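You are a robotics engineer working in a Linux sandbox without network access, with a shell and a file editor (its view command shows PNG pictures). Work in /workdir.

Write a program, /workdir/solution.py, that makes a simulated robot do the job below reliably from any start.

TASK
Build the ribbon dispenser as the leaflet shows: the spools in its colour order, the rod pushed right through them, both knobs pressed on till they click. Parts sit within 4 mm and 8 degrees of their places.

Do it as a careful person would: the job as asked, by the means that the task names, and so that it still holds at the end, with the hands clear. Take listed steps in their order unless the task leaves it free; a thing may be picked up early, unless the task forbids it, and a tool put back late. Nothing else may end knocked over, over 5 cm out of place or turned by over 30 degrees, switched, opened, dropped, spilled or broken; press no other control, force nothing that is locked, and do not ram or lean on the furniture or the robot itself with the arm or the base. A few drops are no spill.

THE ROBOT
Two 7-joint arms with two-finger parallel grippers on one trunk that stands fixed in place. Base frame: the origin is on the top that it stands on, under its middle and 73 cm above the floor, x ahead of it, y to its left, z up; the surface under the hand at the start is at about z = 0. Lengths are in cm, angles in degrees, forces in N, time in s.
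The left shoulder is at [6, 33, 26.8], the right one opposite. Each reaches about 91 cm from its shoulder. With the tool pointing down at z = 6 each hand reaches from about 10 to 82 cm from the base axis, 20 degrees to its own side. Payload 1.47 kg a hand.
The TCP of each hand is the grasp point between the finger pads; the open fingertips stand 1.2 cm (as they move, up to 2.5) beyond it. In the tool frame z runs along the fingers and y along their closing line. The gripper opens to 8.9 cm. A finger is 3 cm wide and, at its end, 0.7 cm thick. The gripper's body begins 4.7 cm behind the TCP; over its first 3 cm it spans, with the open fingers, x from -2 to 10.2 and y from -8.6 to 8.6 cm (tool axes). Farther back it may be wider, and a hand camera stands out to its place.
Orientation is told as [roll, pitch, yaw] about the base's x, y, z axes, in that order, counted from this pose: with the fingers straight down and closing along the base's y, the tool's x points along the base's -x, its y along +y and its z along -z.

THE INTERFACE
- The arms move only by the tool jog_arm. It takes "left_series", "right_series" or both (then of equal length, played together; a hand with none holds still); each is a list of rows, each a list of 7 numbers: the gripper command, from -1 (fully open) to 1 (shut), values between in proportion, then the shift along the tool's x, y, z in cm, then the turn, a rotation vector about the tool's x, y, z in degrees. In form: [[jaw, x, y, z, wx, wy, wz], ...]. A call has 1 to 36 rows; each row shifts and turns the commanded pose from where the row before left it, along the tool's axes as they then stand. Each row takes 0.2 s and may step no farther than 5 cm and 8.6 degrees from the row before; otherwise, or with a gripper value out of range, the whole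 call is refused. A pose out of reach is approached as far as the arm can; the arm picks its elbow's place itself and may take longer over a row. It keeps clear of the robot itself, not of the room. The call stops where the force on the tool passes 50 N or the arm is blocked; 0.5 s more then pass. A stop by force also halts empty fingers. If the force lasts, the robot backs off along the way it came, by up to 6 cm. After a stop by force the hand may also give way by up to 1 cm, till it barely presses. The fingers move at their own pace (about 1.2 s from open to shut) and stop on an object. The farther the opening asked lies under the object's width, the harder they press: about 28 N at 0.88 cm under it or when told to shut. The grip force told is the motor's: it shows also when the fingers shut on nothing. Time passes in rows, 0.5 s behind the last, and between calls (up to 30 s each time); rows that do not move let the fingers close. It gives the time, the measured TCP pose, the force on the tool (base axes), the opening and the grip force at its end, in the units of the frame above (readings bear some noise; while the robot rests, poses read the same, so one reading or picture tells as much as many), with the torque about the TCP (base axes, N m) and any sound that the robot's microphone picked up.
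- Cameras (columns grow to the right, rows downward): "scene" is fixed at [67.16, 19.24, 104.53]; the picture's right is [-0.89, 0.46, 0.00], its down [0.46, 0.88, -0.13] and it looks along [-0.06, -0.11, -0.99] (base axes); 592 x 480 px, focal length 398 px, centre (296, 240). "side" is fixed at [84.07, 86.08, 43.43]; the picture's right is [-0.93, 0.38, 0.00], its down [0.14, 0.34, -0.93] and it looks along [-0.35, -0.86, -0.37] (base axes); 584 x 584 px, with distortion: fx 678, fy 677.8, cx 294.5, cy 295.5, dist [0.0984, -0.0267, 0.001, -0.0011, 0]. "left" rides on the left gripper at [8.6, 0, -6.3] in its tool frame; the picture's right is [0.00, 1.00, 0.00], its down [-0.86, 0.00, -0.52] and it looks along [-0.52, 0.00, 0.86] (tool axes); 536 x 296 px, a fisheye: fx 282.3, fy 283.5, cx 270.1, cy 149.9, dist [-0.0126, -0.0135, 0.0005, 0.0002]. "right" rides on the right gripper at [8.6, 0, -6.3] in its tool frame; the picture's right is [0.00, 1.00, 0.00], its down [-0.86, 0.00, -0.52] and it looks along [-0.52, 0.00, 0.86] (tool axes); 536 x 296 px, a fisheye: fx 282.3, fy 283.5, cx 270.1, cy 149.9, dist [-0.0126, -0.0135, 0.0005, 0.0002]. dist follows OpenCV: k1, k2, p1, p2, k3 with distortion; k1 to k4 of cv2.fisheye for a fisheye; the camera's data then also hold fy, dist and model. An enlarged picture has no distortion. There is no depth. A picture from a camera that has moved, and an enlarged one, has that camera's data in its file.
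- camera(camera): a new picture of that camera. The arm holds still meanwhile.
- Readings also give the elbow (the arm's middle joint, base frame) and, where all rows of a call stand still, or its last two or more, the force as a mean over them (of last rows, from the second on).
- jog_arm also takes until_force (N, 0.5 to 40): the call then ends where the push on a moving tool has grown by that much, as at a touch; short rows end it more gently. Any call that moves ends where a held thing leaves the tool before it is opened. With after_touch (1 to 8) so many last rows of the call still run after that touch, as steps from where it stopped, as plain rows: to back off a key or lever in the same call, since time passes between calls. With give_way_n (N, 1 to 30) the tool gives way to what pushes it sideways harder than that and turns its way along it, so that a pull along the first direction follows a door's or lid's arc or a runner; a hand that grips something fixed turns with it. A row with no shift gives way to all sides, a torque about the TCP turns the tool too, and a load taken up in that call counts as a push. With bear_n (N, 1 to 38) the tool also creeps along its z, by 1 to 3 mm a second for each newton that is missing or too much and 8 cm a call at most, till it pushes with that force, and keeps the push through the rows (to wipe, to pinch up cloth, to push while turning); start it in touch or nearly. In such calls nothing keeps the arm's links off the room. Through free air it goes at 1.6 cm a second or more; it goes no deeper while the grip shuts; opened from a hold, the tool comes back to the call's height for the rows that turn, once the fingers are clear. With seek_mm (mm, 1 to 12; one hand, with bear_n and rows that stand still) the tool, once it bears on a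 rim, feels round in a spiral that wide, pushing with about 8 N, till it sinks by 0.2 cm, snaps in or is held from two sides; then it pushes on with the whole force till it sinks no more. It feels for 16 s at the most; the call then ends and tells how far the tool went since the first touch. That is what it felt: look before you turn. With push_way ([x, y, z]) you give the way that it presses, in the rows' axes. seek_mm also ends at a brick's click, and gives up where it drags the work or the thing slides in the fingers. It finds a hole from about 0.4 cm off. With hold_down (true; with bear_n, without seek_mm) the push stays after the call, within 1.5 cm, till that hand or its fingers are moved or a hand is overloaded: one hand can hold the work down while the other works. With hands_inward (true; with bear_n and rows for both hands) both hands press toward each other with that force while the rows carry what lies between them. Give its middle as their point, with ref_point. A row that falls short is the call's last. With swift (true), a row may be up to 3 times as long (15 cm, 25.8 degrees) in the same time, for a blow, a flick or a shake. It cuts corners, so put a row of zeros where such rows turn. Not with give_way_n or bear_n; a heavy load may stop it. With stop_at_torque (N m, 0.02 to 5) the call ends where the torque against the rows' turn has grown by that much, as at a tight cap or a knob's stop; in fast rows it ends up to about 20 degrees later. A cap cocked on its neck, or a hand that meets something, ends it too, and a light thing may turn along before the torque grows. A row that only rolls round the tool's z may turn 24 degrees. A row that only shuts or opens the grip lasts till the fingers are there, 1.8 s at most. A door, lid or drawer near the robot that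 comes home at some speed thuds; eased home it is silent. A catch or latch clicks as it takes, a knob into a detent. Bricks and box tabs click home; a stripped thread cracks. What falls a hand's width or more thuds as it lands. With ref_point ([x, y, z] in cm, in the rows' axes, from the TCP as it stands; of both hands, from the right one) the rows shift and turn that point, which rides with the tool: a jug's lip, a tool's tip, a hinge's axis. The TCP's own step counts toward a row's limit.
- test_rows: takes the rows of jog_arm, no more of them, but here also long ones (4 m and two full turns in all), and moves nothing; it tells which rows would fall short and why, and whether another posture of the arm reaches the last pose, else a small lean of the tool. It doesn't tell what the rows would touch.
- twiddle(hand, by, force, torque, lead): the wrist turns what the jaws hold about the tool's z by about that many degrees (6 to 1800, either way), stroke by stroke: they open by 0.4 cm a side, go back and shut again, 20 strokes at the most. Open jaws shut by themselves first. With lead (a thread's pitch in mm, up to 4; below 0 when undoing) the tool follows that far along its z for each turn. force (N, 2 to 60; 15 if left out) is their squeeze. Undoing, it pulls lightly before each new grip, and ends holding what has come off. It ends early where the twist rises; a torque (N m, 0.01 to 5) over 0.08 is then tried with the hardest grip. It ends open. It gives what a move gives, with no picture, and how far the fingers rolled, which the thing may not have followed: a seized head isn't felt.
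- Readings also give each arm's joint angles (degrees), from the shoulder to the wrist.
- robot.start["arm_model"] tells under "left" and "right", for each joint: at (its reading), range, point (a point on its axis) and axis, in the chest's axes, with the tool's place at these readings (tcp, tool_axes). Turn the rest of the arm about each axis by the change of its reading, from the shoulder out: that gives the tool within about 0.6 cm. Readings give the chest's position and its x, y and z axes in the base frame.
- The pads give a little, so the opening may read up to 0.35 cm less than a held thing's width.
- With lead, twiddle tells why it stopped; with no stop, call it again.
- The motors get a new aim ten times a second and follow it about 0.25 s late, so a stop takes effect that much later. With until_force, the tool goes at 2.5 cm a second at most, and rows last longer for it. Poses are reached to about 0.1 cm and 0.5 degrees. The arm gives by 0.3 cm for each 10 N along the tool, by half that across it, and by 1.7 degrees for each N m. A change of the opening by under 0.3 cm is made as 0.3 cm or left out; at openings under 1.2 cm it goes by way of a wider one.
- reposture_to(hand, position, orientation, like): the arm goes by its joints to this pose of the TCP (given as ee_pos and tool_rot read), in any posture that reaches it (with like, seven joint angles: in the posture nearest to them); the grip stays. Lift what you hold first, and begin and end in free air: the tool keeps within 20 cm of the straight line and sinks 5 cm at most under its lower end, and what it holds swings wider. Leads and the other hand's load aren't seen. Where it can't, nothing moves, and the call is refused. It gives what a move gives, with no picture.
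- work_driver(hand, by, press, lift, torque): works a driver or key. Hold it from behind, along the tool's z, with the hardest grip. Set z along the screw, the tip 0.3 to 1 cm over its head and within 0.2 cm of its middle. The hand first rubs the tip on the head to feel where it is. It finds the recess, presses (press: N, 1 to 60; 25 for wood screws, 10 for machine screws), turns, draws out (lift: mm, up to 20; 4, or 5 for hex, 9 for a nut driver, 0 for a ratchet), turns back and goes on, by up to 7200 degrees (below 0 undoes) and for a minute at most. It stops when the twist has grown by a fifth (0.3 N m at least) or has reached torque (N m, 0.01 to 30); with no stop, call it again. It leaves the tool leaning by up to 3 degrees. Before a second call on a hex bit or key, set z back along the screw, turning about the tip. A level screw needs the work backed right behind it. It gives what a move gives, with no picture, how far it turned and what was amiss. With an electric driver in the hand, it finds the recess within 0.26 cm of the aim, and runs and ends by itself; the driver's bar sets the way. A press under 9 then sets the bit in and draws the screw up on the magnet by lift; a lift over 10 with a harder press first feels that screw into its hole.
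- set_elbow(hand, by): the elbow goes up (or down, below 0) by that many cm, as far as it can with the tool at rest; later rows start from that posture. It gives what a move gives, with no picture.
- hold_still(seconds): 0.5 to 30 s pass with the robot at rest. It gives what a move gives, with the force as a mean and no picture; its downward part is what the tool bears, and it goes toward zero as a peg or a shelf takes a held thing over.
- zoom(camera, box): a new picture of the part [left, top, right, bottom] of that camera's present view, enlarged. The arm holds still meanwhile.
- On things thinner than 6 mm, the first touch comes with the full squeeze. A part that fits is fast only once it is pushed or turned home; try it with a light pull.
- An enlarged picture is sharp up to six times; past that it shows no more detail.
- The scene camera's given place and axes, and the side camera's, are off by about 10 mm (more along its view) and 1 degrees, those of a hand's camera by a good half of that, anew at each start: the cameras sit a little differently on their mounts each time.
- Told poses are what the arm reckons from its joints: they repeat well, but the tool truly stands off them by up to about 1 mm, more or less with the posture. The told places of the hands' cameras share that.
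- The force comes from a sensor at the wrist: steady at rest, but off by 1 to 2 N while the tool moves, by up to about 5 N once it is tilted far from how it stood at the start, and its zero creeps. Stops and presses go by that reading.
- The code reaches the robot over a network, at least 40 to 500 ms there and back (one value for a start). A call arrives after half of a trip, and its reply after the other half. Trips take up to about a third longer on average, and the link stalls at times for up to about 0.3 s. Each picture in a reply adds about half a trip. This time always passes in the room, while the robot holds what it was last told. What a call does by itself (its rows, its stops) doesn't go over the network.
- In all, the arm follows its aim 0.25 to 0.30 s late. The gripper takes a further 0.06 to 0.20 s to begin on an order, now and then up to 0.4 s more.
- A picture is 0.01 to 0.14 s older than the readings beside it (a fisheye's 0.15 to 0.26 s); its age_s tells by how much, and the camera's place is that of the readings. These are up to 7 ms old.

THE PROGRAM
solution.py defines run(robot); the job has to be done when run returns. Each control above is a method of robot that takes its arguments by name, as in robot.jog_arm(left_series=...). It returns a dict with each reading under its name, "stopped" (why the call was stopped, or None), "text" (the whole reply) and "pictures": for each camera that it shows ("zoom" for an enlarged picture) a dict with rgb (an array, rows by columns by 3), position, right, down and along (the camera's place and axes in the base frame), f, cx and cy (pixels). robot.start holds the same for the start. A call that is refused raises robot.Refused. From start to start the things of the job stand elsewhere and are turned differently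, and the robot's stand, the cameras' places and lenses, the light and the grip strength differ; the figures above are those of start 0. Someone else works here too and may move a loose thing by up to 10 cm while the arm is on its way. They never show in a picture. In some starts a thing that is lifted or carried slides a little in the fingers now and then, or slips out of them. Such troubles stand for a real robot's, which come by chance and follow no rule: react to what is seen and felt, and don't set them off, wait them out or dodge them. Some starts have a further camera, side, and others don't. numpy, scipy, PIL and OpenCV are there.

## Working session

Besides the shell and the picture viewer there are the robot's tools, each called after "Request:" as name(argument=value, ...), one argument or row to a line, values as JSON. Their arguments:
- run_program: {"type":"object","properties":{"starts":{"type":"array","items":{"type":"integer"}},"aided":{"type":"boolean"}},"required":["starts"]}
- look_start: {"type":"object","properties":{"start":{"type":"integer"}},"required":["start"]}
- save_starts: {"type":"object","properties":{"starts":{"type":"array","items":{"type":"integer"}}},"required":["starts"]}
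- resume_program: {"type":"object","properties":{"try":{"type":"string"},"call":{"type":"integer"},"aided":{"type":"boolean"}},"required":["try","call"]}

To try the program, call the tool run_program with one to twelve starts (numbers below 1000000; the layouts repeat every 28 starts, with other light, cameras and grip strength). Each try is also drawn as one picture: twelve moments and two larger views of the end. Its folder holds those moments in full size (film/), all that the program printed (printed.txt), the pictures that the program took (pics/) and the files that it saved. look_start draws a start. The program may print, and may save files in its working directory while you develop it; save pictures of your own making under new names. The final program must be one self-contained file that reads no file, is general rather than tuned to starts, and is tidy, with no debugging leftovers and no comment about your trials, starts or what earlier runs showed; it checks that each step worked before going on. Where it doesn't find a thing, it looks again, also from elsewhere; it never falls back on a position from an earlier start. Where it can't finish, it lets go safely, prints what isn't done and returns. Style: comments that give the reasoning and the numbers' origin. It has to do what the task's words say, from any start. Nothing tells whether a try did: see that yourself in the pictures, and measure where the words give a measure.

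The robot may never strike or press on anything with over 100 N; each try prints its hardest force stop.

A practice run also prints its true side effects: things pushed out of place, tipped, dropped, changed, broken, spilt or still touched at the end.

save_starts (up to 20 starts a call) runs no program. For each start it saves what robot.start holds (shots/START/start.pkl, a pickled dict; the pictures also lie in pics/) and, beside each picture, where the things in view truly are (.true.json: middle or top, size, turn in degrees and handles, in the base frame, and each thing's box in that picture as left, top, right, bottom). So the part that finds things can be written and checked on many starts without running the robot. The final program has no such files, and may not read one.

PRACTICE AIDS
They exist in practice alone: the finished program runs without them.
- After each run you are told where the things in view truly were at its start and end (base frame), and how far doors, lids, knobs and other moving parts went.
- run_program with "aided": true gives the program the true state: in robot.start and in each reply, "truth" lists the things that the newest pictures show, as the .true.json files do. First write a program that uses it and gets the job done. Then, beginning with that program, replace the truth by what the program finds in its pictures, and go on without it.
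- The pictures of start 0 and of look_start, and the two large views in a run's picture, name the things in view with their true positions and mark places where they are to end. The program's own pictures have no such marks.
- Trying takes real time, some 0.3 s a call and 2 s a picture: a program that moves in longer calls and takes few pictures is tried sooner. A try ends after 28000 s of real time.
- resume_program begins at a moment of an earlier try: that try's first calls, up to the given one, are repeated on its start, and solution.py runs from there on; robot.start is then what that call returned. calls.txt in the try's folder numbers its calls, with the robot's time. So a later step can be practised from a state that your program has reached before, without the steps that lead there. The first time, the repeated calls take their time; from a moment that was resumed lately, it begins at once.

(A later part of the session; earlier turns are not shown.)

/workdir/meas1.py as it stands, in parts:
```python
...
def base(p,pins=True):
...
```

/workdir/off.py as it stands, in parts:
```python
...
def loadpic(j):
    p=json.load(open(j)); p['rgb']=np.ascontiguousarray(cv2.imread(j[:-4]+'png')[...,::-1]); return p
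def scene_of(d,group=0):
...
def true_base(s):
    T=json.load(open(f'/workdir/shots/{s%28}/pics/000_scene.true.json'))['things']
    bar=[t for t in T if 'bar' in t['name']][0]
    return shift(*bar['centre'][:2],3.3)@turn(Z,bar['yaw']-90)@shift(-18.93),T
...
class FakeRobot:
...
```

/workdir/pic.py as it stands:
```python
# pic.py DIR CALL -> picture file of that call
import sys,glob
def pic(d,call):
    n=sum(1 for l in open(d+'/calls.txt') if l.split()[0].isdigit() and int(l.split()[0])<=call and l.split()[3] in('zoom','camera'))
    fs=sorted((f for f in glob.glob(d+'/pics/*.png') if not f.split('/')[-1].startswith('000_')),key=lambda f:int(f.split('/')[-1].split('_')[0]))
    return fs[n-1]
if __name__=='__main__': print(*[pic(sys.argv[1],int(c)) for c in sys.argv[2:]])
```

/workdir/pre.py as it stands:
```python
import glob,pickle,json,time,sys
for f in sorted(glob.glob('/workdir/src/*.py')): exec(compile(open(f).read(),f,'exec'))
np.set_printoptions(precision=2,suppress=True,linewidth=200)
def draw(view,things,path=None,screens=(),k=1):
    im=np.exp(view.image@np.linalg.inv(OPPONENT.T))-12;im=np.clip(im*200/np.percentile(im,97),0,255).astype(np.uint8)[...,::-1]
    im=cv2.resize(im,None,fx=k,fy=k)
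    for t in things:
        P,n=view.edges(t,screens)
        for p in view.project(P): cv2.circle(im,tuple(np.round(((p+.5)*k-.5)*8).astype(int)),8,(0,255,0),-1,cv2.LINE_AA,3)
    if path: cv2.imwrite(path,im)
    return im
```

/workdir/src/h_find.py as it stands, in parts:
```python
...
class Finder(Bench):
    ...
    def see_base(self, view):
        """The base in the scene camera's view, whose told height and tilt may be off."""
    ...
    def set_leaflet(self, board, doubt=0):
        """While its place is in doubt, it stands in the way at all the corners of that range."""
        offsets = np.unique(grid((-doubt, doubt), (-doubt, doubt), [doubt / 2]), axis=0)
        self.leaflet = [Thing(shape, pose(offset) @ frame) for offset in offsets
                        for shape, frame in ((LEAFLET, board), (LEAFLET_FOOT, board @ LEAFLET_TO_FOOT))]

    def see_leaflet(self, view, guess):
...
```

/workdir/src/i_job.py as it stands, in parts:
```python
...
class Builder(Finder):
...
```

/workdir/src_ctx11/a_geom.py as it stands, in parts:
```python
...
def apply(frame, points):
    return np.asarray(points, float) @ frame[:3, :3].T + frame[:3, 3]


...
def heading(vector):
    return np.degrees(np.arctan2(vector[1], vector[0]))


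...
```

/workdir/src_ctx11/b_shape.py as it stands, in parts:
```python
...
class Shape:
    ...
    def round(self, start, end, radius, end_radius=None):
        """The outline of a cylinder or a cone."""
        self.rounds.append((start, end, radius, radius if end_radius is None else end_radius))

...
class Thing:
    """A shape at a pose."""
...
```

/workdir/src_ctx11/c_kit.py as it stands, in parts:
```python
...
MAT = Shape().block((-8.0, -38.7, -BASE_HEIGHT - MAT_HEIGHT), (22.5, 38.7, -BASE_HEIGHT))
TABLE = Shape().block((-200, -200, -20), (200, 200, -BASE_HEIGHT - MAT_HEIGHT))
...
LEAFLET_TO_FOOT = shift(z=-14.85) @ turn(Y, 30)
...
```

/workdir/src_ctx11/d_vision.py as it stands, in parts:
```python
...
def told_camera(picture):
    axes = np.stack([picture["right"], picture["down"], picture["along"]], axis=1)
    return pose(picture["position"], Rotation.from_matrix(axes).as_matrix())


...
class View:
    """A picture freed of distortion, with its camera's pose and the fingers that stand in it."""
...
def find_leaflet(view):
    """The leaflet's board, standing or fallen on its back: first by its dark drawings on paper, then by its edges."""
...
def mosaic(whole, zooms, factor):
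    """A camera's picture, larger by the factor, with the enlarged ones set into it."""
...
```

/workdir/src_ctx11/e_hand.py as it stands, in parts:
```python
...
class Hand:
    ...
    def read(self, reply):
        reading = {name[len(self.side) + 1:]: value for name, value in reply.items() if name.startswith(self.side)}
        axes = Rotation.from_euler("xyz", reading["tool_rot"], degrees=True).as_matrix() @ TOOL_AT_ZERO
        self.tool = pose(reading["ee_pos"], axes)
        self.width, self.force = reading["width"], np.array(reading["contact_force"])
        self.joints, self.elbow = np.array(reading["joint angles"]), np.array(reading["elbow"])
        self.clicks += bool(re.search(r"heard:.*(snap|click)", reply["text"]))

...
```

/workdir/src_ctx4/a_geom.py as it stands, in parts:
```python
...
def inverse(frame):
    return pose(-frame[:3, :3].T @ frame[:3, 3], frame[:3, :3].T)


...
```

View /workdir/runs/050_start8409/film.png

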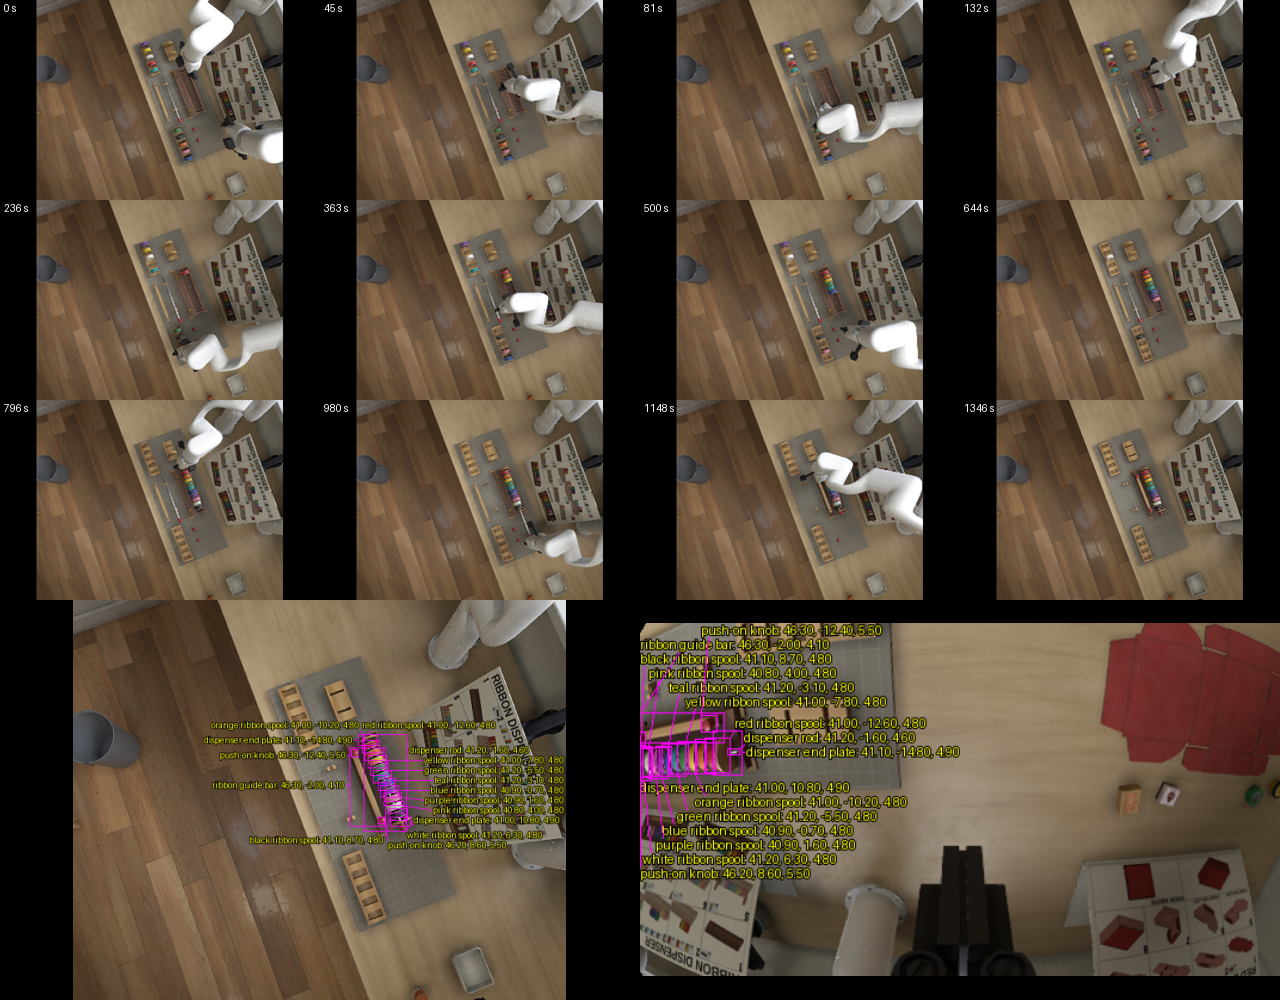

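Request:
run_program(
  starts=[8410,8411,8412,8413,8414,8415,8416,8417,8418],
)

```text
start 8410: the program ran to its end; ended at 995 s after 602 calls; force stops 0; side effects: none; picture: runs/051_start8410/film.png
truly, at the start (base frame, cm): dispenser end plate middle [75.0, -41.0, 4.7], turned 135.0 degrees; dispenser end plate middle [70.7, -36.7, 4.7], turned 135.0 degrees; red ribbon spool middle [79.2, -26.5, 4.0], turned 135.0 degrees; orange ribbon spool middle [44.0, 8.7, 4.0], turned 135.0 degrees; yellow ribbon spool middle [85.2, -32.5, 4.0], turned 135.0 degrees; green ribbon spool middle [50.0, 2.7, 4.0], turned 135.0 degrees; teal ribbon spool middle [76.3, -23.5, 4.0], turned 135.0 degrees; blue ribbon spool middle [38.1, 14.6, 4.0], turned 135.0 degrees; purple ribbon spool middle [88.2, -35.4, 4.0], turned 135.0 degrees; pink ribbon spool middle [41.0, 11.7, 4.0], turned 135.0 degrees; white ribbon spool middle [82.2, -29.5, 4.0], turned 135.0 degrees; black ribbon spool middle [47.0, 5.7, 4.0], turned 135.0 degrees; dispenser rod middle [60.8, -12.8, 3.1], turned 135.0 degrees; ribbon guide bar middle [65.1, -8.5, 1.6], turned 135.0 degrees; push-on knob middle [41.0, -1.4, 2.0], turned 135.0 degrees; push-on knob middle [36.1, 3.5, 2.0], turned 135.0 degrees
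truly, at the end (base frame, cm): dispenser end plate middle [60.7, -30.9, 4.9], turned 135.0 degrees; dispenser end plate middle [42.6, -12.8, 4.9], turned 135.0 degrees; red ribbon spool middle [59.2, -29.3, 4.8], turned 135.0 degrees; orange ribbon spool middle [57.4, -27.7, 4.8], turned 135.0 degrees; yellow ribbon spool middle [55.7, -26.2, 4.8], turned 135.0 degrees; green ribbon spool middle [54.1, -24.4, 4.8], turned 135.0 degrees; teal ribbon spool middle [52.4, -22.6, 4.8], turned 135.0 degrees; blue ribbon spool middle [50.7, -20.9, 4.8], turned 135.0 degrees; purple ribbon spool middle [49.0, -19.4, 4.8], turned 135.0 degrees; pink ribbon spool middle [47.4, -17.6, 4.8], turned 135.0 degrees; white ribbon spool middle [45.9, -15.9, 4.8], turned 135.0 degrees; black ribbon spool middle [44.1, -14.3, 4.8], turned 135.0 degrees; dispenser rod middle [51.4, -21.5, 4.6], turned 135.0 degrees; ribbon guide bar middle [55.3, -18.1, 4.1], turned 135.0 degrees; push-on knob middle [62.7, -25.5, 5.5], turned 105.0 degrees; push-on knob middle [47.9, -10.7, 5.5], turned 134.0 degrees
The dispenser is built.

start 8411: the program ran to its end; ended at 1037 s after 610 calls; force stops 0; side effects: none; picture: runs/051_start8411/film.png
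truly, at the start (base frame, cm): dispenser end plate middle [44.0, -32.0, 4.7], turned 90.0 degrees; dispenser end plate middle [44.0, -26.0, 4.7], turned 90.0 degrees; red ribbon spool middle [57.2, -24.8, 4.0], turned 90.0 degrees; orange ribbon spool middle [57.3, 25.0, 4.0], turned 90.0 degrees; yellow ribbon spool middle [57.2, -33.2, 4.0], turned 90.0 degrees; green ribbon spool middle [57.3, 16.6, 4.0], turned 90.0 degrees; teal ribbon spool middle [57.2, -20.6, 4.0], turned 90.0 degrees; blue ribbon spool middle [57.3, 33.4, 4.0], turned 90.0 degrees; purple ribbon spool middle [57.2, -37.4, 4.0], turned 90.0 degrees; pink ribbon spool middle [57.3, 29.2, 4.0], turned 90.0 degrees; white ribbon spool middle [57.2, -29.0, 4.0], turned 90.0 degrees; black ribbon spool middle [57.3, 20.8, 4.0], turned 90.0 degrees; dispenser rod middle [53.9, -2.1, 3.1], turned 90.0 degrees; ribbon guide bar middle [60.0, -2.0, 1.6], turned 90.0 degrees; push-on knob middle [48.0, 20.0, 2.0], turned 90.0 degrees; push-on knob middle [48.0, 27.0, 2.0], turned 90.0 degrees
truly, at the end (base frame, cm): dispenser end plate middle [41.0, -14.8, 4.9], turned 90.0 degrees; dispenser end plate middle [41.1, 10.7, 4.9], turned 90.0 degrees; red ribbon spool middle [41.1, -12.7, 4.8], turned 90.0 degrees; orange ribbon spool middle [41.1, -10.4, 4.8], turned 90.0 degrees; yellow ribbon spool middle [41.1, -7.9, 4.8], turned 90.0 degrees; green ribbon spool middle [40.9, -5.6, 4.8], turned 89.0 degrees; teal ribbon spool middle [41.1, -3.2, 4.8], turned 90.0 degrees; blue ribbon spool middle [41.0, -0.9, 4.8], turned 90.0 degrees; purple ribbon spool middle [41.0, 1.5, 4.8], turned 90.0 degrees; pink ribbon spool middle [41.1, 3.9, 4.8], turned 90.0 degrees; white ribbon spool middle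 [41.1, 6.2, 4.8], turned 90.0 degrees; black ribbon spool middle [41.2, 8.6, 4.8], turned 90.0 degrees; dispenser rod middle [40.9, -1.7, 4.6], turned 90.0 degrees; ribbon guide bar middle [46.2, -2.0, 4.1], turned 90.0 degrees; push-on knob middle [46.2, -12.6, 5.5], turned 59.0 degrees; push-on knob middle [46.3, 8.4, 5.5], turned 61.0 degrees
The dispenser is built.

start 8412: the program ran to its end; ended at 1152 s after 602 calls; force stops 0; side effects: none; picture: runs/051_start8412/film.png
truly, at the start (base frame, cm): dispenser end plate middle [44.0, -32.0, 4.7], turned 90.0 degrees; dispenser end plate middle [44.0, -26.0, 4.7], turned 90.0 degrees; red ribbon spool middle [57.2, -24.8, 4.0], turned 90.0 degrees; orange ribbon spool middle [57.3, 25.0, 4.0], turned 90.0 degrees; yellow ribbon spool middle [57.2, -33.2, 4.0], turned 90.0 degrees; green ribbon spool middle [57.3, 16.6, 4.0], turned 90.0 degrees; teal ribbon spool middle [57.2, -20.6, 4.0], turned 90.0 degrees; blue ribbon spool middle [57.3, 33.4, 4.0], turned 90.0 degrees; purple ribbon spool middle [57.2, -37.4, 4.0], turned 90.0 degrees; pink ribbon spool middle [57.3, 29.2, 4.0], turned 90.0 degrees; white ribbon spool middle [57.2, -29.0, 4.0], turned 90.0 degrees; black ribbon spool middle [57.3, 20.8, 4.0], turned 90.0 degrees; dispenser rod middle [53.9, -2.1, 3.1], turned 90.0 degrees; ribbon guide bar middle [60.0, -2.0, 1.6], turned 90.0 degrees; push-on knob middle [48.0, 20.0, 2.0], turned 90.0 degrees; push-on knob middle [48.0, 27.0, 2.0], turned 90.0 degrees
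truly, at the end (base frame, cm): dispenser end plate middle [41.1, -14.9, 4.9], turned 90.0 degrees; dispenser end plate middle [41.1, 10.7, 4.9], turned 90.0 degrees; red ribbon spool middle [41.0, -12.7, 4.8], turned 90.0 degrees; orange ribbon spool middle [41.1, -10.4, 4.8], turned 90.0 degrees; yellow ribbon spool middle [41.0, -8.0, 4.8], turned 90.0 degrees; green ribbon spool middle [40.9, -5.6, 4.8], turned 90.0 degrees; teal ribbon spool middle [41.2, -3.2, 4.8], turned 90.0 degrees; blue ribbon spool middle [40.9, -0.8, 4.8], turned 90.0 degrees; purple ribbon spool middle [41.1, 1.5, 4.8], turned 90.0 degrees; pink ribbon spool middle [41.0, 3.8, 4.8], turned 90.0 degrees; white ribbon spool middle [41.2, 6.2, 4.8], turned 90.0 degrees; black ribbon spool middle [41.1, 8.5, 4.8], turned 90.0 degrees; dispenser rod middle [41.0, -1.7, 4.6], turned 90.0 degrees; ribbon guide bar middle [46.3, -2.1, 4.1], turned 90.0 degrees; push-on knob middle [46.3, -12.6, 5.5], turned 60.0 degrees; push-on knob middle [46.3, 8.4, 5.5], turned 59.0 degrees
The dispenser is built.

start 8413: the program ran to its end; ended at 1241 s after 724 calls; force stops 0; side effects: none; picture: runs/051_start8413/film.png
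truly, at the start (base frame, cm): dispenser end plate middle [44.0, -32.0, 4.7], turned 90.0 degrees; dispenser end plate middle [44.0, -26.0, 4.7], turned 90.0 degrees; red ribbon spool middle [57.2, -24.8, 4.0], turned 90.0 degrees; orange ribbon spool middle [57.3, 25.0, 4.0], turned 90.0 degrees; yellow ribbon spool middle [57.2, -33.2, 4.0], turned 90.0 degrees; green ribbon spool middle [57.3, 16.6, 4.0], turned 90.0 degrees; teal ribbon spool middle [57.2, -20.6, 4.0], turned 90.0 degrees; blue ribbon spool middle [57.3, 33.4, 4.0], turned 90.0 degrees; purple ribbon spool middle [57.2, -37.4, 4.0], turned 90.0 degrees; pink ribbon spool middle [57.3, 29.2, 4.0], turned 90.0 degrees; white ribbon spool middle [57.2, -29.0, 4.0], turned 90.0 degrees; black ribbon spool middle [57.3, 20.8, 4.0], turned 90.0 degrees; dispenser rod middle [53.9, -2.1, 3.1], turned 90.0 degrees; ribbon guide bar middle [60.0, -2.0, 1.6], turned 90.0 degrees; push-on knob middle [48.0, 20.0, 2.0], turned 90.0 degrees; push-on knob middle [48.0, 27.0, 2.0], turned 90.0 degrees
truly, at the end (base frame, cm): dispenser end plate middle [41.1, -14.8, 4.9], turned 90.0 degrees; dispenser end plate middle [41.1, 10.8, 4.9], turned 91.0 degrees; red ribbon spool middle [41.1, -12.7, 4.8], turned 90.0 degrees; orange ribbon spool middle [41.1, -10.3, 4.8], turned 90.0 degrees; yellow ribbon spool middle [41.0, -8.0, 4.8], turned 90.0 degrees; green ribbon spool middle [41.0, -5.6, 4.8], turned 90.0 degrees; teal ribbon spool middle [41.0, -3.3, 4.8], turned 90.0 degrees; blue ribbon spool middle [41.0, -0.8, 4.8], turned 90.0 degrees; purple ribbon spool middle [41.0, 1.5, 4.8], turned 90.0 degrees; pink ribbon spool middle [41.0, 3.9, 4.8], turned 90.0 degrees; white ribbon spool middle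 [41.1, 6.2, 4.8], turned 90.0 degrees; black ribbon spool middle [40.9, 8.6, 4.8], turned 90.0 degrees; dispenser rod middle [41.1, -1.6, 4.6], turned 90.0 degrees; ribbon guide bar middle [46.3, -2.1, 4.1], turned 90.0 degrees; push-on knob middle [46.3, -12.5, 5.5], turned 61.0 degrees; push-on knob middle [46.3, 8.5, 5.5], turned 60.0 degrees
The dispenser is built.

start 8414: the program ran to its end; ended at 1083 s after 727 calls; force stops 0; side effects: none; picture: runs/051_start8414/film.png
truly, at the start (base frame, cm): dispenser end plate middle [44.0, -32.0, 4.7], turned 90.0 degrees; dispenser end plate middle [44.0, -26.0, 4.7], turned 90.0 degrees; red ribbon spool middle [57.2, -24.8, 4.0], turned 90.0 degrees; orange ribbon spool middle [57.3, 25.0, 4.0], turned 90.0 degrees; yellow ribbon spool middle [57.2, -33.2, 4.0], turned 90.0 degrees; green ribbon spool middle [57.3, 16.6, 4.0], turned 90.0 degrees; teal ribbon spool middle [57.2, -20.6, 4.0], turned 90.0 degrees; blue ribbon spool middle [57.3, 33.4, 4.0], turned 90.0 degrees; purple ribbon spool middle [57.2, -37.4, 4.0], turned 90.0 degrees; pink ribbon spool middle [57.3, 29.2, 4.0], turned 90.0 degrees; white ribbon spool middle [57.2, -29.0, 4.0], turned 90.0 degrees; black ribbon spool middle [57.3, 20.8, 4.0], turned 90.0 degrees; dispenser rod middle [53.9, -2.1, 3.1], turned 90.0 degrees; ribbon guide bar middle [60.0, -2.0, 1.6], turned 90.0 degrees; push-on knob middle [48.0, 20.0, 2.0], turned 90.0 degrees; push-on knob middle [48.0, 27.0, 2.0], turned 90.0 degrees
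truly, at the end (base frame, cm): dispenser end plate middle [41.1, -14.8, 4.9], turned 90.0 degrees; dispenser end plate middle [41.0, 10.8, 4.9], turned 90.0 degrees; red ribbon spool middle [41.1, -12.6, 4.8], turned 90.0 degrees; orange ribbon spool middle [41.0, -10.3, 4.8], turned 90.0 degrees; yellow ribbon spool middle [41.0, -7.9, 4.8], turned 90.0 degrees; green ribbon spool middle [40.9, -5.6, 4.8], turned 90.0 degrees; teal ribbon spool middle [41.0, -3.2, 4.8], turned 90.0 degrees; blue ribbon spool middle [41.1, -0.8, 4.8], turned 90.0 degrees; purple ribbon spool middle [40.9, 1.5, 4.8], turned 90.0 degrees; pink ribbon spool middle [41.2, 3.9, 4.8], turned 90.0 degrees; white ribbon spool middle [40.9, 6.2, 4.8], turned 90.0 degrees; black ribbon spool middle [41.0, 8.6, 4.8], turned 90.0 degrees; dispenser rod middle [41.1, -1.6, 4.6], turned 90.0 degrees; ribbon guide bar middle [46.3, -2.1, 4.1], turned 90.0 degrees; push-on knob middle [46.3, -12.5, 5.5], turned 60.0 degrees; push-on knob middle [46.3, 8.5, 5.5], turned 60.0 degrees
The dispenser is built.

start 8415: the program ran to its end; ended at 1418 s after 965 calls; force stops 0; side effects: none; picture: runs/051_start8415/film.png
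truly, at the start (base frame, cm): dispenser end plate middle [44.0, -42.0, 4.7], turned 90.0 degrees; dispenser end plate middle [44.0, -36.0, 4.7], turned 90.0 degrees; red ribbon spool middle [57.2, -34.8, 4.0], turned 90.0 degrees; orange ribbon spool middle [57.3, 15.0, 4.0], turned 90.0 degrees; yellow ribbon spool middle [57.2, -43.2, 4.0], turned 90.0 degrees; green ribbon spool middle [57.3, 6.6, 4.0], turned 90.0 degrees; teal ribbon spool middle [57.2, -30.6, 4.0], turned 90.0 degrees; blue ribbon spool middle [57.3, 23.4, 4.0], turned 90.0 degrees; purple ribbon spool middle [57.2, -47.4, 4.0], turned 90.0 degrees; pink ribbon spool middle [57.3, 19.2, 4.0], turned 90.0 degrees; white ribbon spool middle [57.2, -39.0, 4.0], turned 90.0 degrees; black ribbon spool middle [57.3, 10.8, 4.0], turned 90.0 degrees; dispenser rod middle [53.9, -12.1, 3.1], turned 90.0 degrees; ribbon guide bar middle [60.0, -12.0, 1.6], turned 90.0 degrees; push-on knob middle [48.0, 10.0, 2.0], turned 90.0 degrees; push-on knob middle [48.0, 17.0, 2.0], turned 90.0 degrees
truly, at the end (base frame, cm): dispenser end plate middle [41.0, -24.8, 4.9], turned 90.0 degrees; dispenser end plate middle [41.1, 0.8, 4.9], turned 90.0 degrees; red ribbon spool middle [41.1, -22.6, 4.8], turned 90.0 degrees; orange ribbon spool middle [41.1, -20.3, 4.8], turned 90.0 degrees; yellow ribbon spool middle [41.1, -17.9, 4.8], turned 90.0 degrees; green ribbon spool middle [41.0, -15.6, 4.8], turned 90.0 degrees; teal ribbon spool middle [40.9, -13.2, 4.8], turned 90.0 degrees; blue ribbon spool middle [40.9, -10.9, 4.8], turned 90.0 degrees; purple ribbon spool middle [41.1, -8.5, 4.8], turned 90.0 degrees; pink ribbon spool middle [41.0, -6.1, 4.8], turned 90.0 degrees; white ribbon spool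 middle [41.1, -3.8, 4.8], turned 90.0 degrees; black ribbon spool middle [40.8, -1.3, 4.8], turned 90.0 degrees; dispenser rod middle [40.9, -11.6, 4.6], turned 90.0 degrees; ribbon guide bar middle [46.3, -12.1, 4.1], turned 90.0 degrees; push-on knob middle [46.3, -22.5, 5.5], turned 59.0 degrees; push-on knob middle [46.3, -1.5, 5.5], turned 75.0 degrees
black spool: the black spool isn't in its place yet
guide bar: the right arm fell short: stopped in row 1 (right hand): the held thing left the tool; the commanded pose is now the measured one
guide bar: the fingers missed the guide bar
The dispenser is built.

start 8416: the program ran to its end; ended at 1226 s after 704 calls; force stops 0; side effects: none; picture: runs/051_start8416/film.png
truly, at the start (base frame, cm): dispenser end plate middle [44.0, -32.0, 4.7], turned 90.0 degrees; dispenser end plate middle [44.0, -26.0, 4.7], turned 90.0 degrees; red ribbon spool middle [57.2, -24.8, 4.0], turned 90.0 degrees; orange ribbon spool middle [57.3, 25.0, 4.0], turned 90.0 degrees; yellow ribbon spool middle [57.2, -33.2, 4.0], turned 90.0 degrees; green ribbon spool middle [57.3, 16.6, 4.0], turned 90.0 degrees; teal ribbon spool middle [57.2, -20.6, 4.0], turned 90.0 degrees; blue ribbon spool middle [57.3, 33.4, 4.0], turned 90.0 degrees; purple ribbon spool middle [57.2, -37.4, 4.0], turned 90.0 degrees; pink ribbon spool middle [57.3, 29.2, 4.0], turned 90.0 degrees; white ribbon spool middle [57.2, -29.0, 4.0], turned 90.0 degrees; black ribbon spool middle [57.3, 20.8, 4.0], turned 90.0 degrees; dispenser rod middle [53.9, -2.1, 3.1], turned 90.0 degrees; ribbon guide bar middle [60.0, -2.0, 1.6], turned 90.0 degrees; push-on knob middle [48.0, 20.0, 2.0], turned 90.0 degrees; push-on knob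 middle [48.0, 27.0, 2.0], turned 90.0 degrees
truly, at the end (base frame, cm): dispenser end plate middle [41.1, -14.9, 4.9], turned 90.0 degrees; dispenser end plate middle [41.1, 10.7, 4.9], turned 90.0 degrees; red ribbon spool middle [41.0, -12.8, 4.8], turned 90.0 degrees; orange ribbon spool middle [41.0, -10.4, 4.8], turned 90.0 degrees; yellow ribbon spool middle [41.1, -7.9, 4.8], turned 90.0 degrees; green ribbon spool middle [40.9, -5.7, 4.8], turned 90.0 degrees; teal ribbon spool middle [41.0, -3.3, 4.8], turned 90.0 degrees; blue ribbon spool middle [41.2, -0.9, 4.8], turned 90.0 degrees; purple ribbon spool middle [41.1, 1.4, 4.8], turned 90.0 degrees; pink ribbon spool middle [41.1, 3.8, 4.8], turned 90.0 degrees; white ribbon spool middle [41.0, 6.2, 4.8], turned 90.0 degrees; black ribbon spool middle [41.0, 8.5, 4.8], turned 90.0 degrees; dispenser rod middle [41.0, -1.6, 4.6], turned 90.0 degrees; ribbon guide bar middle [46.3, -2.1, 4.1], turned 90.0 degrees; push-on knob middle [46.3, 8.4, 5.5], turned 75.0 degrees; push-on knob middle [46.3, -12.6, 5.5], turned 45.0 degrees
The dispenser is built.

start 8417: the program ran to its end; ended at 1495 s after 841 calls; force stops 0; side effects: none; picture: runs/051_start8417/film.png
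truly, at the start (base frame, cm): dispenser end plate middle [75.0, -41.0, 4.7], turned 135.0 degrees; dispenser end plate middle [70.8, -36.7, 4.7], turned 135.0 degrees; red ribbon spool middle [79.2, -26.5, 4.0], turned 135.0 degrees; orange ribbon spool middle [44.0, 8.7, 4.0], turned 135.0 degrees; yellow ribbon spool middle [85.2, -32.5, 4.0], turned 135.0 degrees; green ribbon spool middle [50.0, 2.7, 4.0], turned 135.0 degrees; teal ribbon spool middle [76.3, -23.5, 4.0], turned 135.0 degrees; blue ribbon spool middle [38.1, 14.6, 4.0], turned 135.0 degrees; purple ribbon spool middle [88.2, -35.4, 4.0], turned 135.0 degrees; pink ribbon spool middle [41.0, 11.7, 4.0], turned 135.0 degrees; white ribbon spool middle [82.2, -29.5, 4.0], turned 135.0 degrees; black ribbon spool middle [47.0, 5.7, 4.0], turned 135.0 degrees; dispenser rod middle [60.8, -12.8, 3.1], turned 135.0 degrees; ribbon guide bar middle [65.1, -8.5, 1.6], turned 135.0 degrees; push-on knob middle [41.0, -1.4, 2.0], turned 135.0 degrees; push-on knob middle [36.1, 3.5, 2.0], turned 135.0 degrees
truly, at the end (base frame, cm): dispenser end plate middle [42.7, -12.7, 4.9], turned 135.0 degrees; dispenser end plate middle [60.7, -31.0, 4.9], turned 135.0 degrees; red ribbon spool middle [59.1, -29.5, 4.8], turned 135.0 degrees; orange ribbon spool middle [57.5, -27.7, 4.8], turned 135.0 degrees; yellow ribbon spool middle [55.8, -26.1, 4.8], turned 135.0 degrees; green ribbon spool middle [54.2, -24.4, 4.8], turned 135.0 degrees; teal ribbon spool middle [52.4, -22.9, 4.8], turned 135.0 degrees; blue ribbon spool middle [50.8, -21.2, 4.8], turned 135.0 degrees; purple ribbon spool middle [49.1, -19.5, 4.8], turned 135.0 degrees; pink ribbon spool middle [47.5, -17.7, 4.8], turned 135.0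 degrees; white ribbon spool middle [45.9, -16.0, 4.8], turned 135.0 degrees; black ribbon spool middle [44.2, -14.4, 4.8], turned 135.0 degrees; dispenser rod middle [51.4, -21.6, 4.6], turned 134.0 degrees; ribbon guide bar middle [55.4, -18.2, 4.1], turned 135.0 degrees; push-on knob middle [62.8, -25.7, 5.5], turned 106.0 degrees; push-on knob middle [48.0, -10.8, 5.5], turned 135.0 degrees
red spool: the leaflet doesn't slide as it should
Not tidied up: the leaflet doesn't slide as it should
The dispenser is built.

start 8418: the program ran to its end; ended at 1410 s after 753 calls; force stops 0; side effects: none; picture: runs/051_start8418/film.png
truly, at the start (base frame, cm): dispenser end plate middle [44.0, -32.0, 4.7], turned 90.0 degrees; dispenser end plate middle [44.0, -26.0, 4.7], turned 90.0 degrees; red ribbon spool middle [57.2, -24.8, 4.0], turned 90.0 degrees; orange ribbon spool middle [57.3, 25.0, 4.0], turned 90.0 degrees; yellow ribbon spool middle [57.2, -33.2, 4.0], turned 90.0 degrees; green ribbon spool middle [57.3, 16.6, 4.0], turned 90.0 degrees; teal ribbon spool middle [57.2, -20.6, 4.0], turned 90.0 degrees; blue ribbon spool middle [57.3, 33.4, 4.0], turned 90.0 degrees; purple ribbon spool middle [57.2, -37.4, 4.0], turned 90.0 degrees; pink ribbon spool middle [57.3, 29.2, 4.0], turned 90.0 degrees; white ribbon spool middle [57.2, -29.0, 4.0], turned 90.0 degrees; black ribbon spool middle [57.3, 20.8, 4.0], turned 90.0 degrees; dispenser rod middle [53.9, -2.1, 3.1], turned 90.0 degrees; ribbon guide bar middle [60.0, -2.0, 1.6], turned 90.0 degrees; push-on knob middle [48.0, 20.0, 2.0], turned 90.0 degrees; push-on knob middle [48.0, 27.0, 2.0], turned 90.0 degrees
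truly, at the end (base frame, cm): dispenser end plate middle [41.0, -14.9, 4.9], turned 90.0 degrees; dispenser end plate middle [41.1, 10.7, 4.9], turned 90.0 degrees; red ribbon spool middle [41.0, -12.7, 4.8], turned 90.0 degrees; orange ribbon spool middle [41.1, -10.4, 4.8], turned 90.0 degrees; yellow ribbon spool middle [41.0, -8.0, 4.8], turned 90.0 degrees; green ribbon spool middle [41.1, -5.6, 4.8], turned 90.0 degrees; teal ribbon spool middle [41.0, -3.3, 4.8], turned 90.0 degrees; blue ribbon spool middle [41.2, -0.9, 4.8], turned 90.0 degrees; purple ribbon spool middle [41.0, 1.5, 4.8], turned 90.0 degrees; pink ribbon spool middle [40.9, 3.9, 4.8], turned 90.0 degrees; white ribbon spool middle [41.1, 6.2, 4.8], turned 90.0 degrees; black ribbon spool middle [41.1, 8.5, 4.8], turned 90.0 degrees; dispenser rod middle [41.0, -1.7, 4.6], turned 90.0 degrees; ribbon guide bar middle [46.2, -2.1, 4.1], turned 90.0 degrees; push-on knob middle [46.3, 8.4, 5.5], turned 75.0 degrees; push-on knob middle [46.2, -12.6, 5.5], turned 45.0 degrees
The dispenser is built.
```

```bash
cd /workdir; python3 - <<'E'
import cv2,glob,json,numpy as np
d='runs/051_start8417'
js=sorted([j for j in glob.glob(d+'/pics/*scene.png')],key=lambda j:int(j.split('/')[-1].split('_')[0])); print([j.split('/')[-1] for j in js])
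ims=[cv2.imread(j) for j in js]+[cv2.imread(sorted(glob.glob(d+'/film/*'))[-1])]
ims=[cv2.resize(i,(ims[0].shape[1],ims[0].shape[0])) for i in ims]; print(ims[0].shape,len(ims))
ims=[cv2.resize(i,None,fx=.55,fy=.55,interpolation=cv2.INTER_AREA) for i in ims]
while len(ims)%4: ims.append(ims[0]*0)
cv2.imwrite('v.png',np.vstack([np.hstack(ims[i:i+4]) for i in range(0,len(ims),4)]))
E
```

```text
['000_scene.png', '013_scene.png', '120_scene.png', '142_scene.png', '162_scene.png', '183_scene.png', '204_scene.png', '224_scene.png', '234_scene.png', '785_scene.png', '805_scene.png', '825_scene.png', '845_scene.png', '865_scene.png', '885_scene.png']
(480, 592, 3) 16
```

View /workdir/v.png

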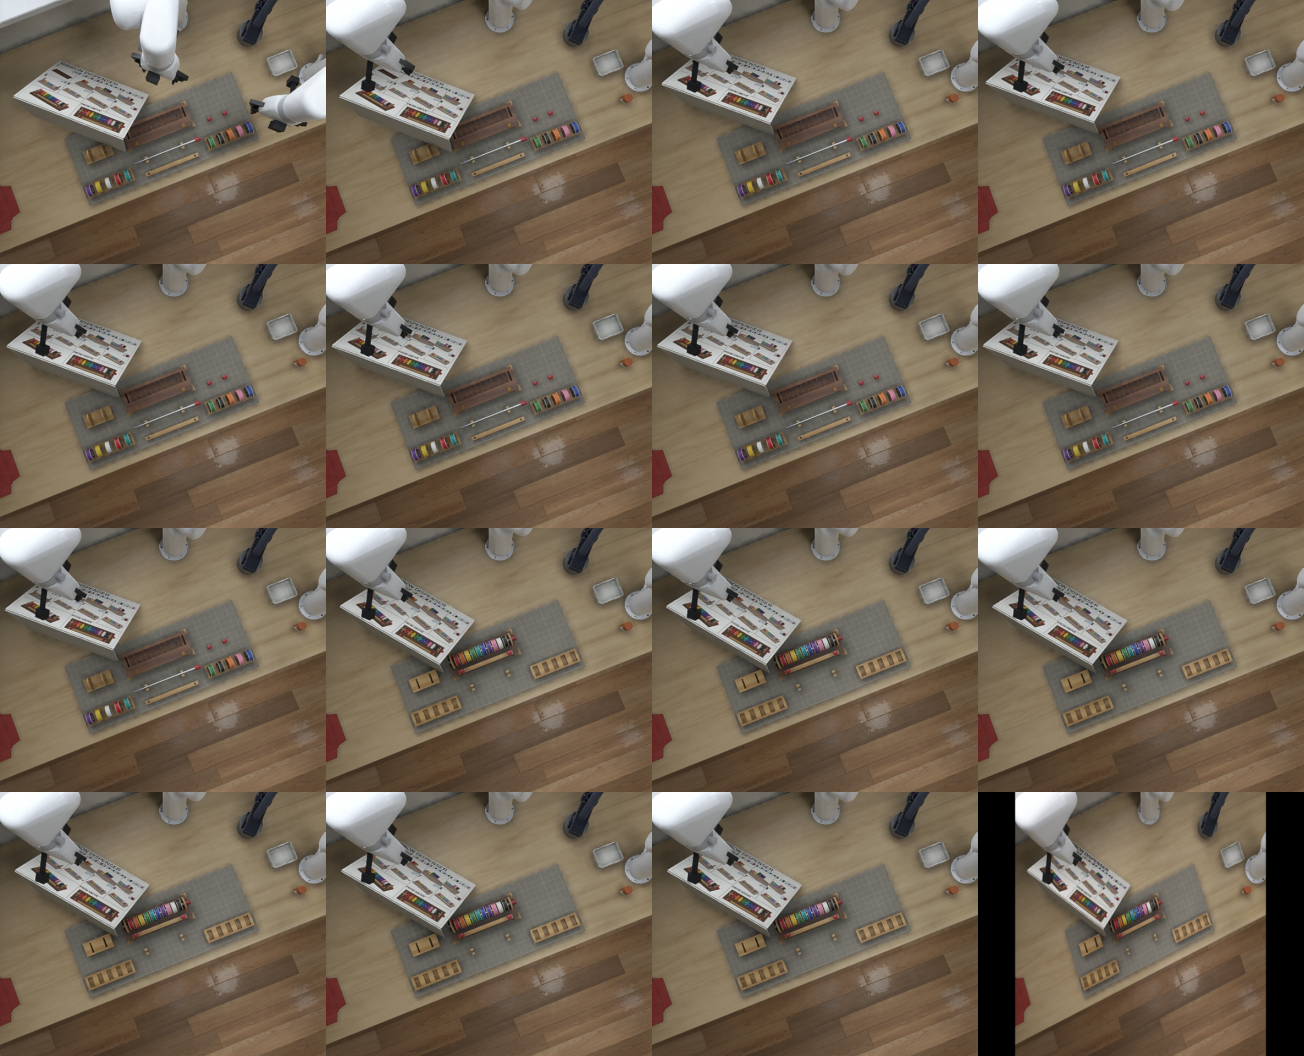

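```bash
cd /workdir && cat > t55.py <<'E'
exec(open('off.py').read())
np.set_printoptions(suppress=True, precision=2, linewidth=200)
d='runs/051_start8417'
b=Builder(FakeRobot(8417)); B,_=true_base(17); b.base.frame=B; b.ground=[Thing(MAT,B),Thing(TABLE,B)]
w,z=scene_of(d,0); view=View(mosaic(w,z,3),told_camera(w)); board=find_leaflet(view).frame; b.set_leaflet(board)
seen=b.see_base(view); cor=B@inverse(seen.frame); cam=cor@view.camera; board=cor@board
print(board)
js=sorted(glob.glob(d+'/pics/*.json'),key=lambda j:int(j.split('/')[-1].split('_')[0]))
S=[i for i,j in enumerate(js) if 'scene' in j and '/000_' not in j and 'true' not in j]
for i in S:
    view=View(mosaic(loadpic(js[i]),[loadpic(j) for j in js[i+1:i+10]],3),cam)
    f=b.see_leaflet(view,board); board=f.frame
    ridge=apply(board@LEAFLET_TO_FOOT,[-12*Y,12*Y])
    print('  ',js[i][-14:],round(heading(board[:3,1]),1),ridge.ravel())
E
timeout 560 python3 t55.py 2>&1 | cut -c1-150
```

```text
[[ -0.7   -0.04  -0.71  52.68]
 [ -0.03   1.    -0.03 -50.15]
 [  0.71   0.    -0.7   11.31]
 [  0.     0.     0.     1.  ]]
leaflet 0.8167236757638625 [ 52.68 -50.15  11.29]
   013_scene.json 92.3 [ 63.73 -61.74  21.69  62.78 -37.76  21.73]
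leaflet 0.6685139107514871 [ 48.15 -54.39  11.21]
   120_scene.json 93.8 [ 60.22 -65.71  20.73  58.64 -41.77  20.97]
leaflet 0.6664316057940234 [ 48.07 -55.29  11.24]
   142_scene.json 93.8 [ 60.13 -66.63  20.76  58.55 -42.68  21.01]
leaflet 0.73066044064348 [ 47.93 -55.81  10.56]
   162_scene.json 93.2 [ 59.93 -67.18  20.1   58.58 -43.22  20.19]
leaflet 0.7248165747175777 [ 47.91 -56.11  10.57]
   183_scene.json 93.2 [ 59.91 -67.5   20.11  58.58 -43.53  20.19]
leaflet 0.7293845315468526 [ 47.98 -56.33  10.57]
   204_scene.json 93.1 [ 59.96 -67.73  20.1   58.66 -43.77  20.19]
leaflet 0.7309226930655705 [ 47.99 -56.4   10.56]
   224_scene.json 93.1 [ 59.97 -67.81  20.09  58.68 -43.85  20.19]
leaflet 0.730630518677785 [ 47.99 -56.39  10.59]
   234_scene.json 93.1 [ 59.97 -67.81  20.13  58.68 -43.84  20.23]
leaflet 0.5803612224855338 [ 49.56 -51.85  11.76]
   785_scene.json 84.2 [ 59.49 -65.04  21.35  61.89 -41.17  21.68]
leaflet 0.5852257423638789 [ 49.57 -51.73  11.73]
   805_scene.json 84.3 [ 59.5  -64.92  21.31  61.9  -41.05  21.64]
leaflet 0.5807517654994871 [ 49.59 -51.63  11.79]
   825_scene.json 84.3 [ 59.52 -64.83  21.37  61.92 -40.95  21.71]
leaflet 0.7397458177725876 [ 49.23 -51.75  10.55]
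   845_scene.json 83.2 [ 59.09 -65.01  20.12  61.92 -41.17  20.13]
leaflet 0.7365447718320701 [ 49.22 -51.57  10.54]
   865_scene.json 83.1 [ 59.06 -64.84  20.11  61.93 -41.01  20.11]
leaflet 0.7435376294564312 [ 49.22 -51.52  10.56]
   885_scene.json 83.1 [ 59.06 -64.8   20.12  61.93 -40.98  20.13]
```

```bash
cd /workdir; cmp solution.py final_v2.py
```

```text
(no output)
```

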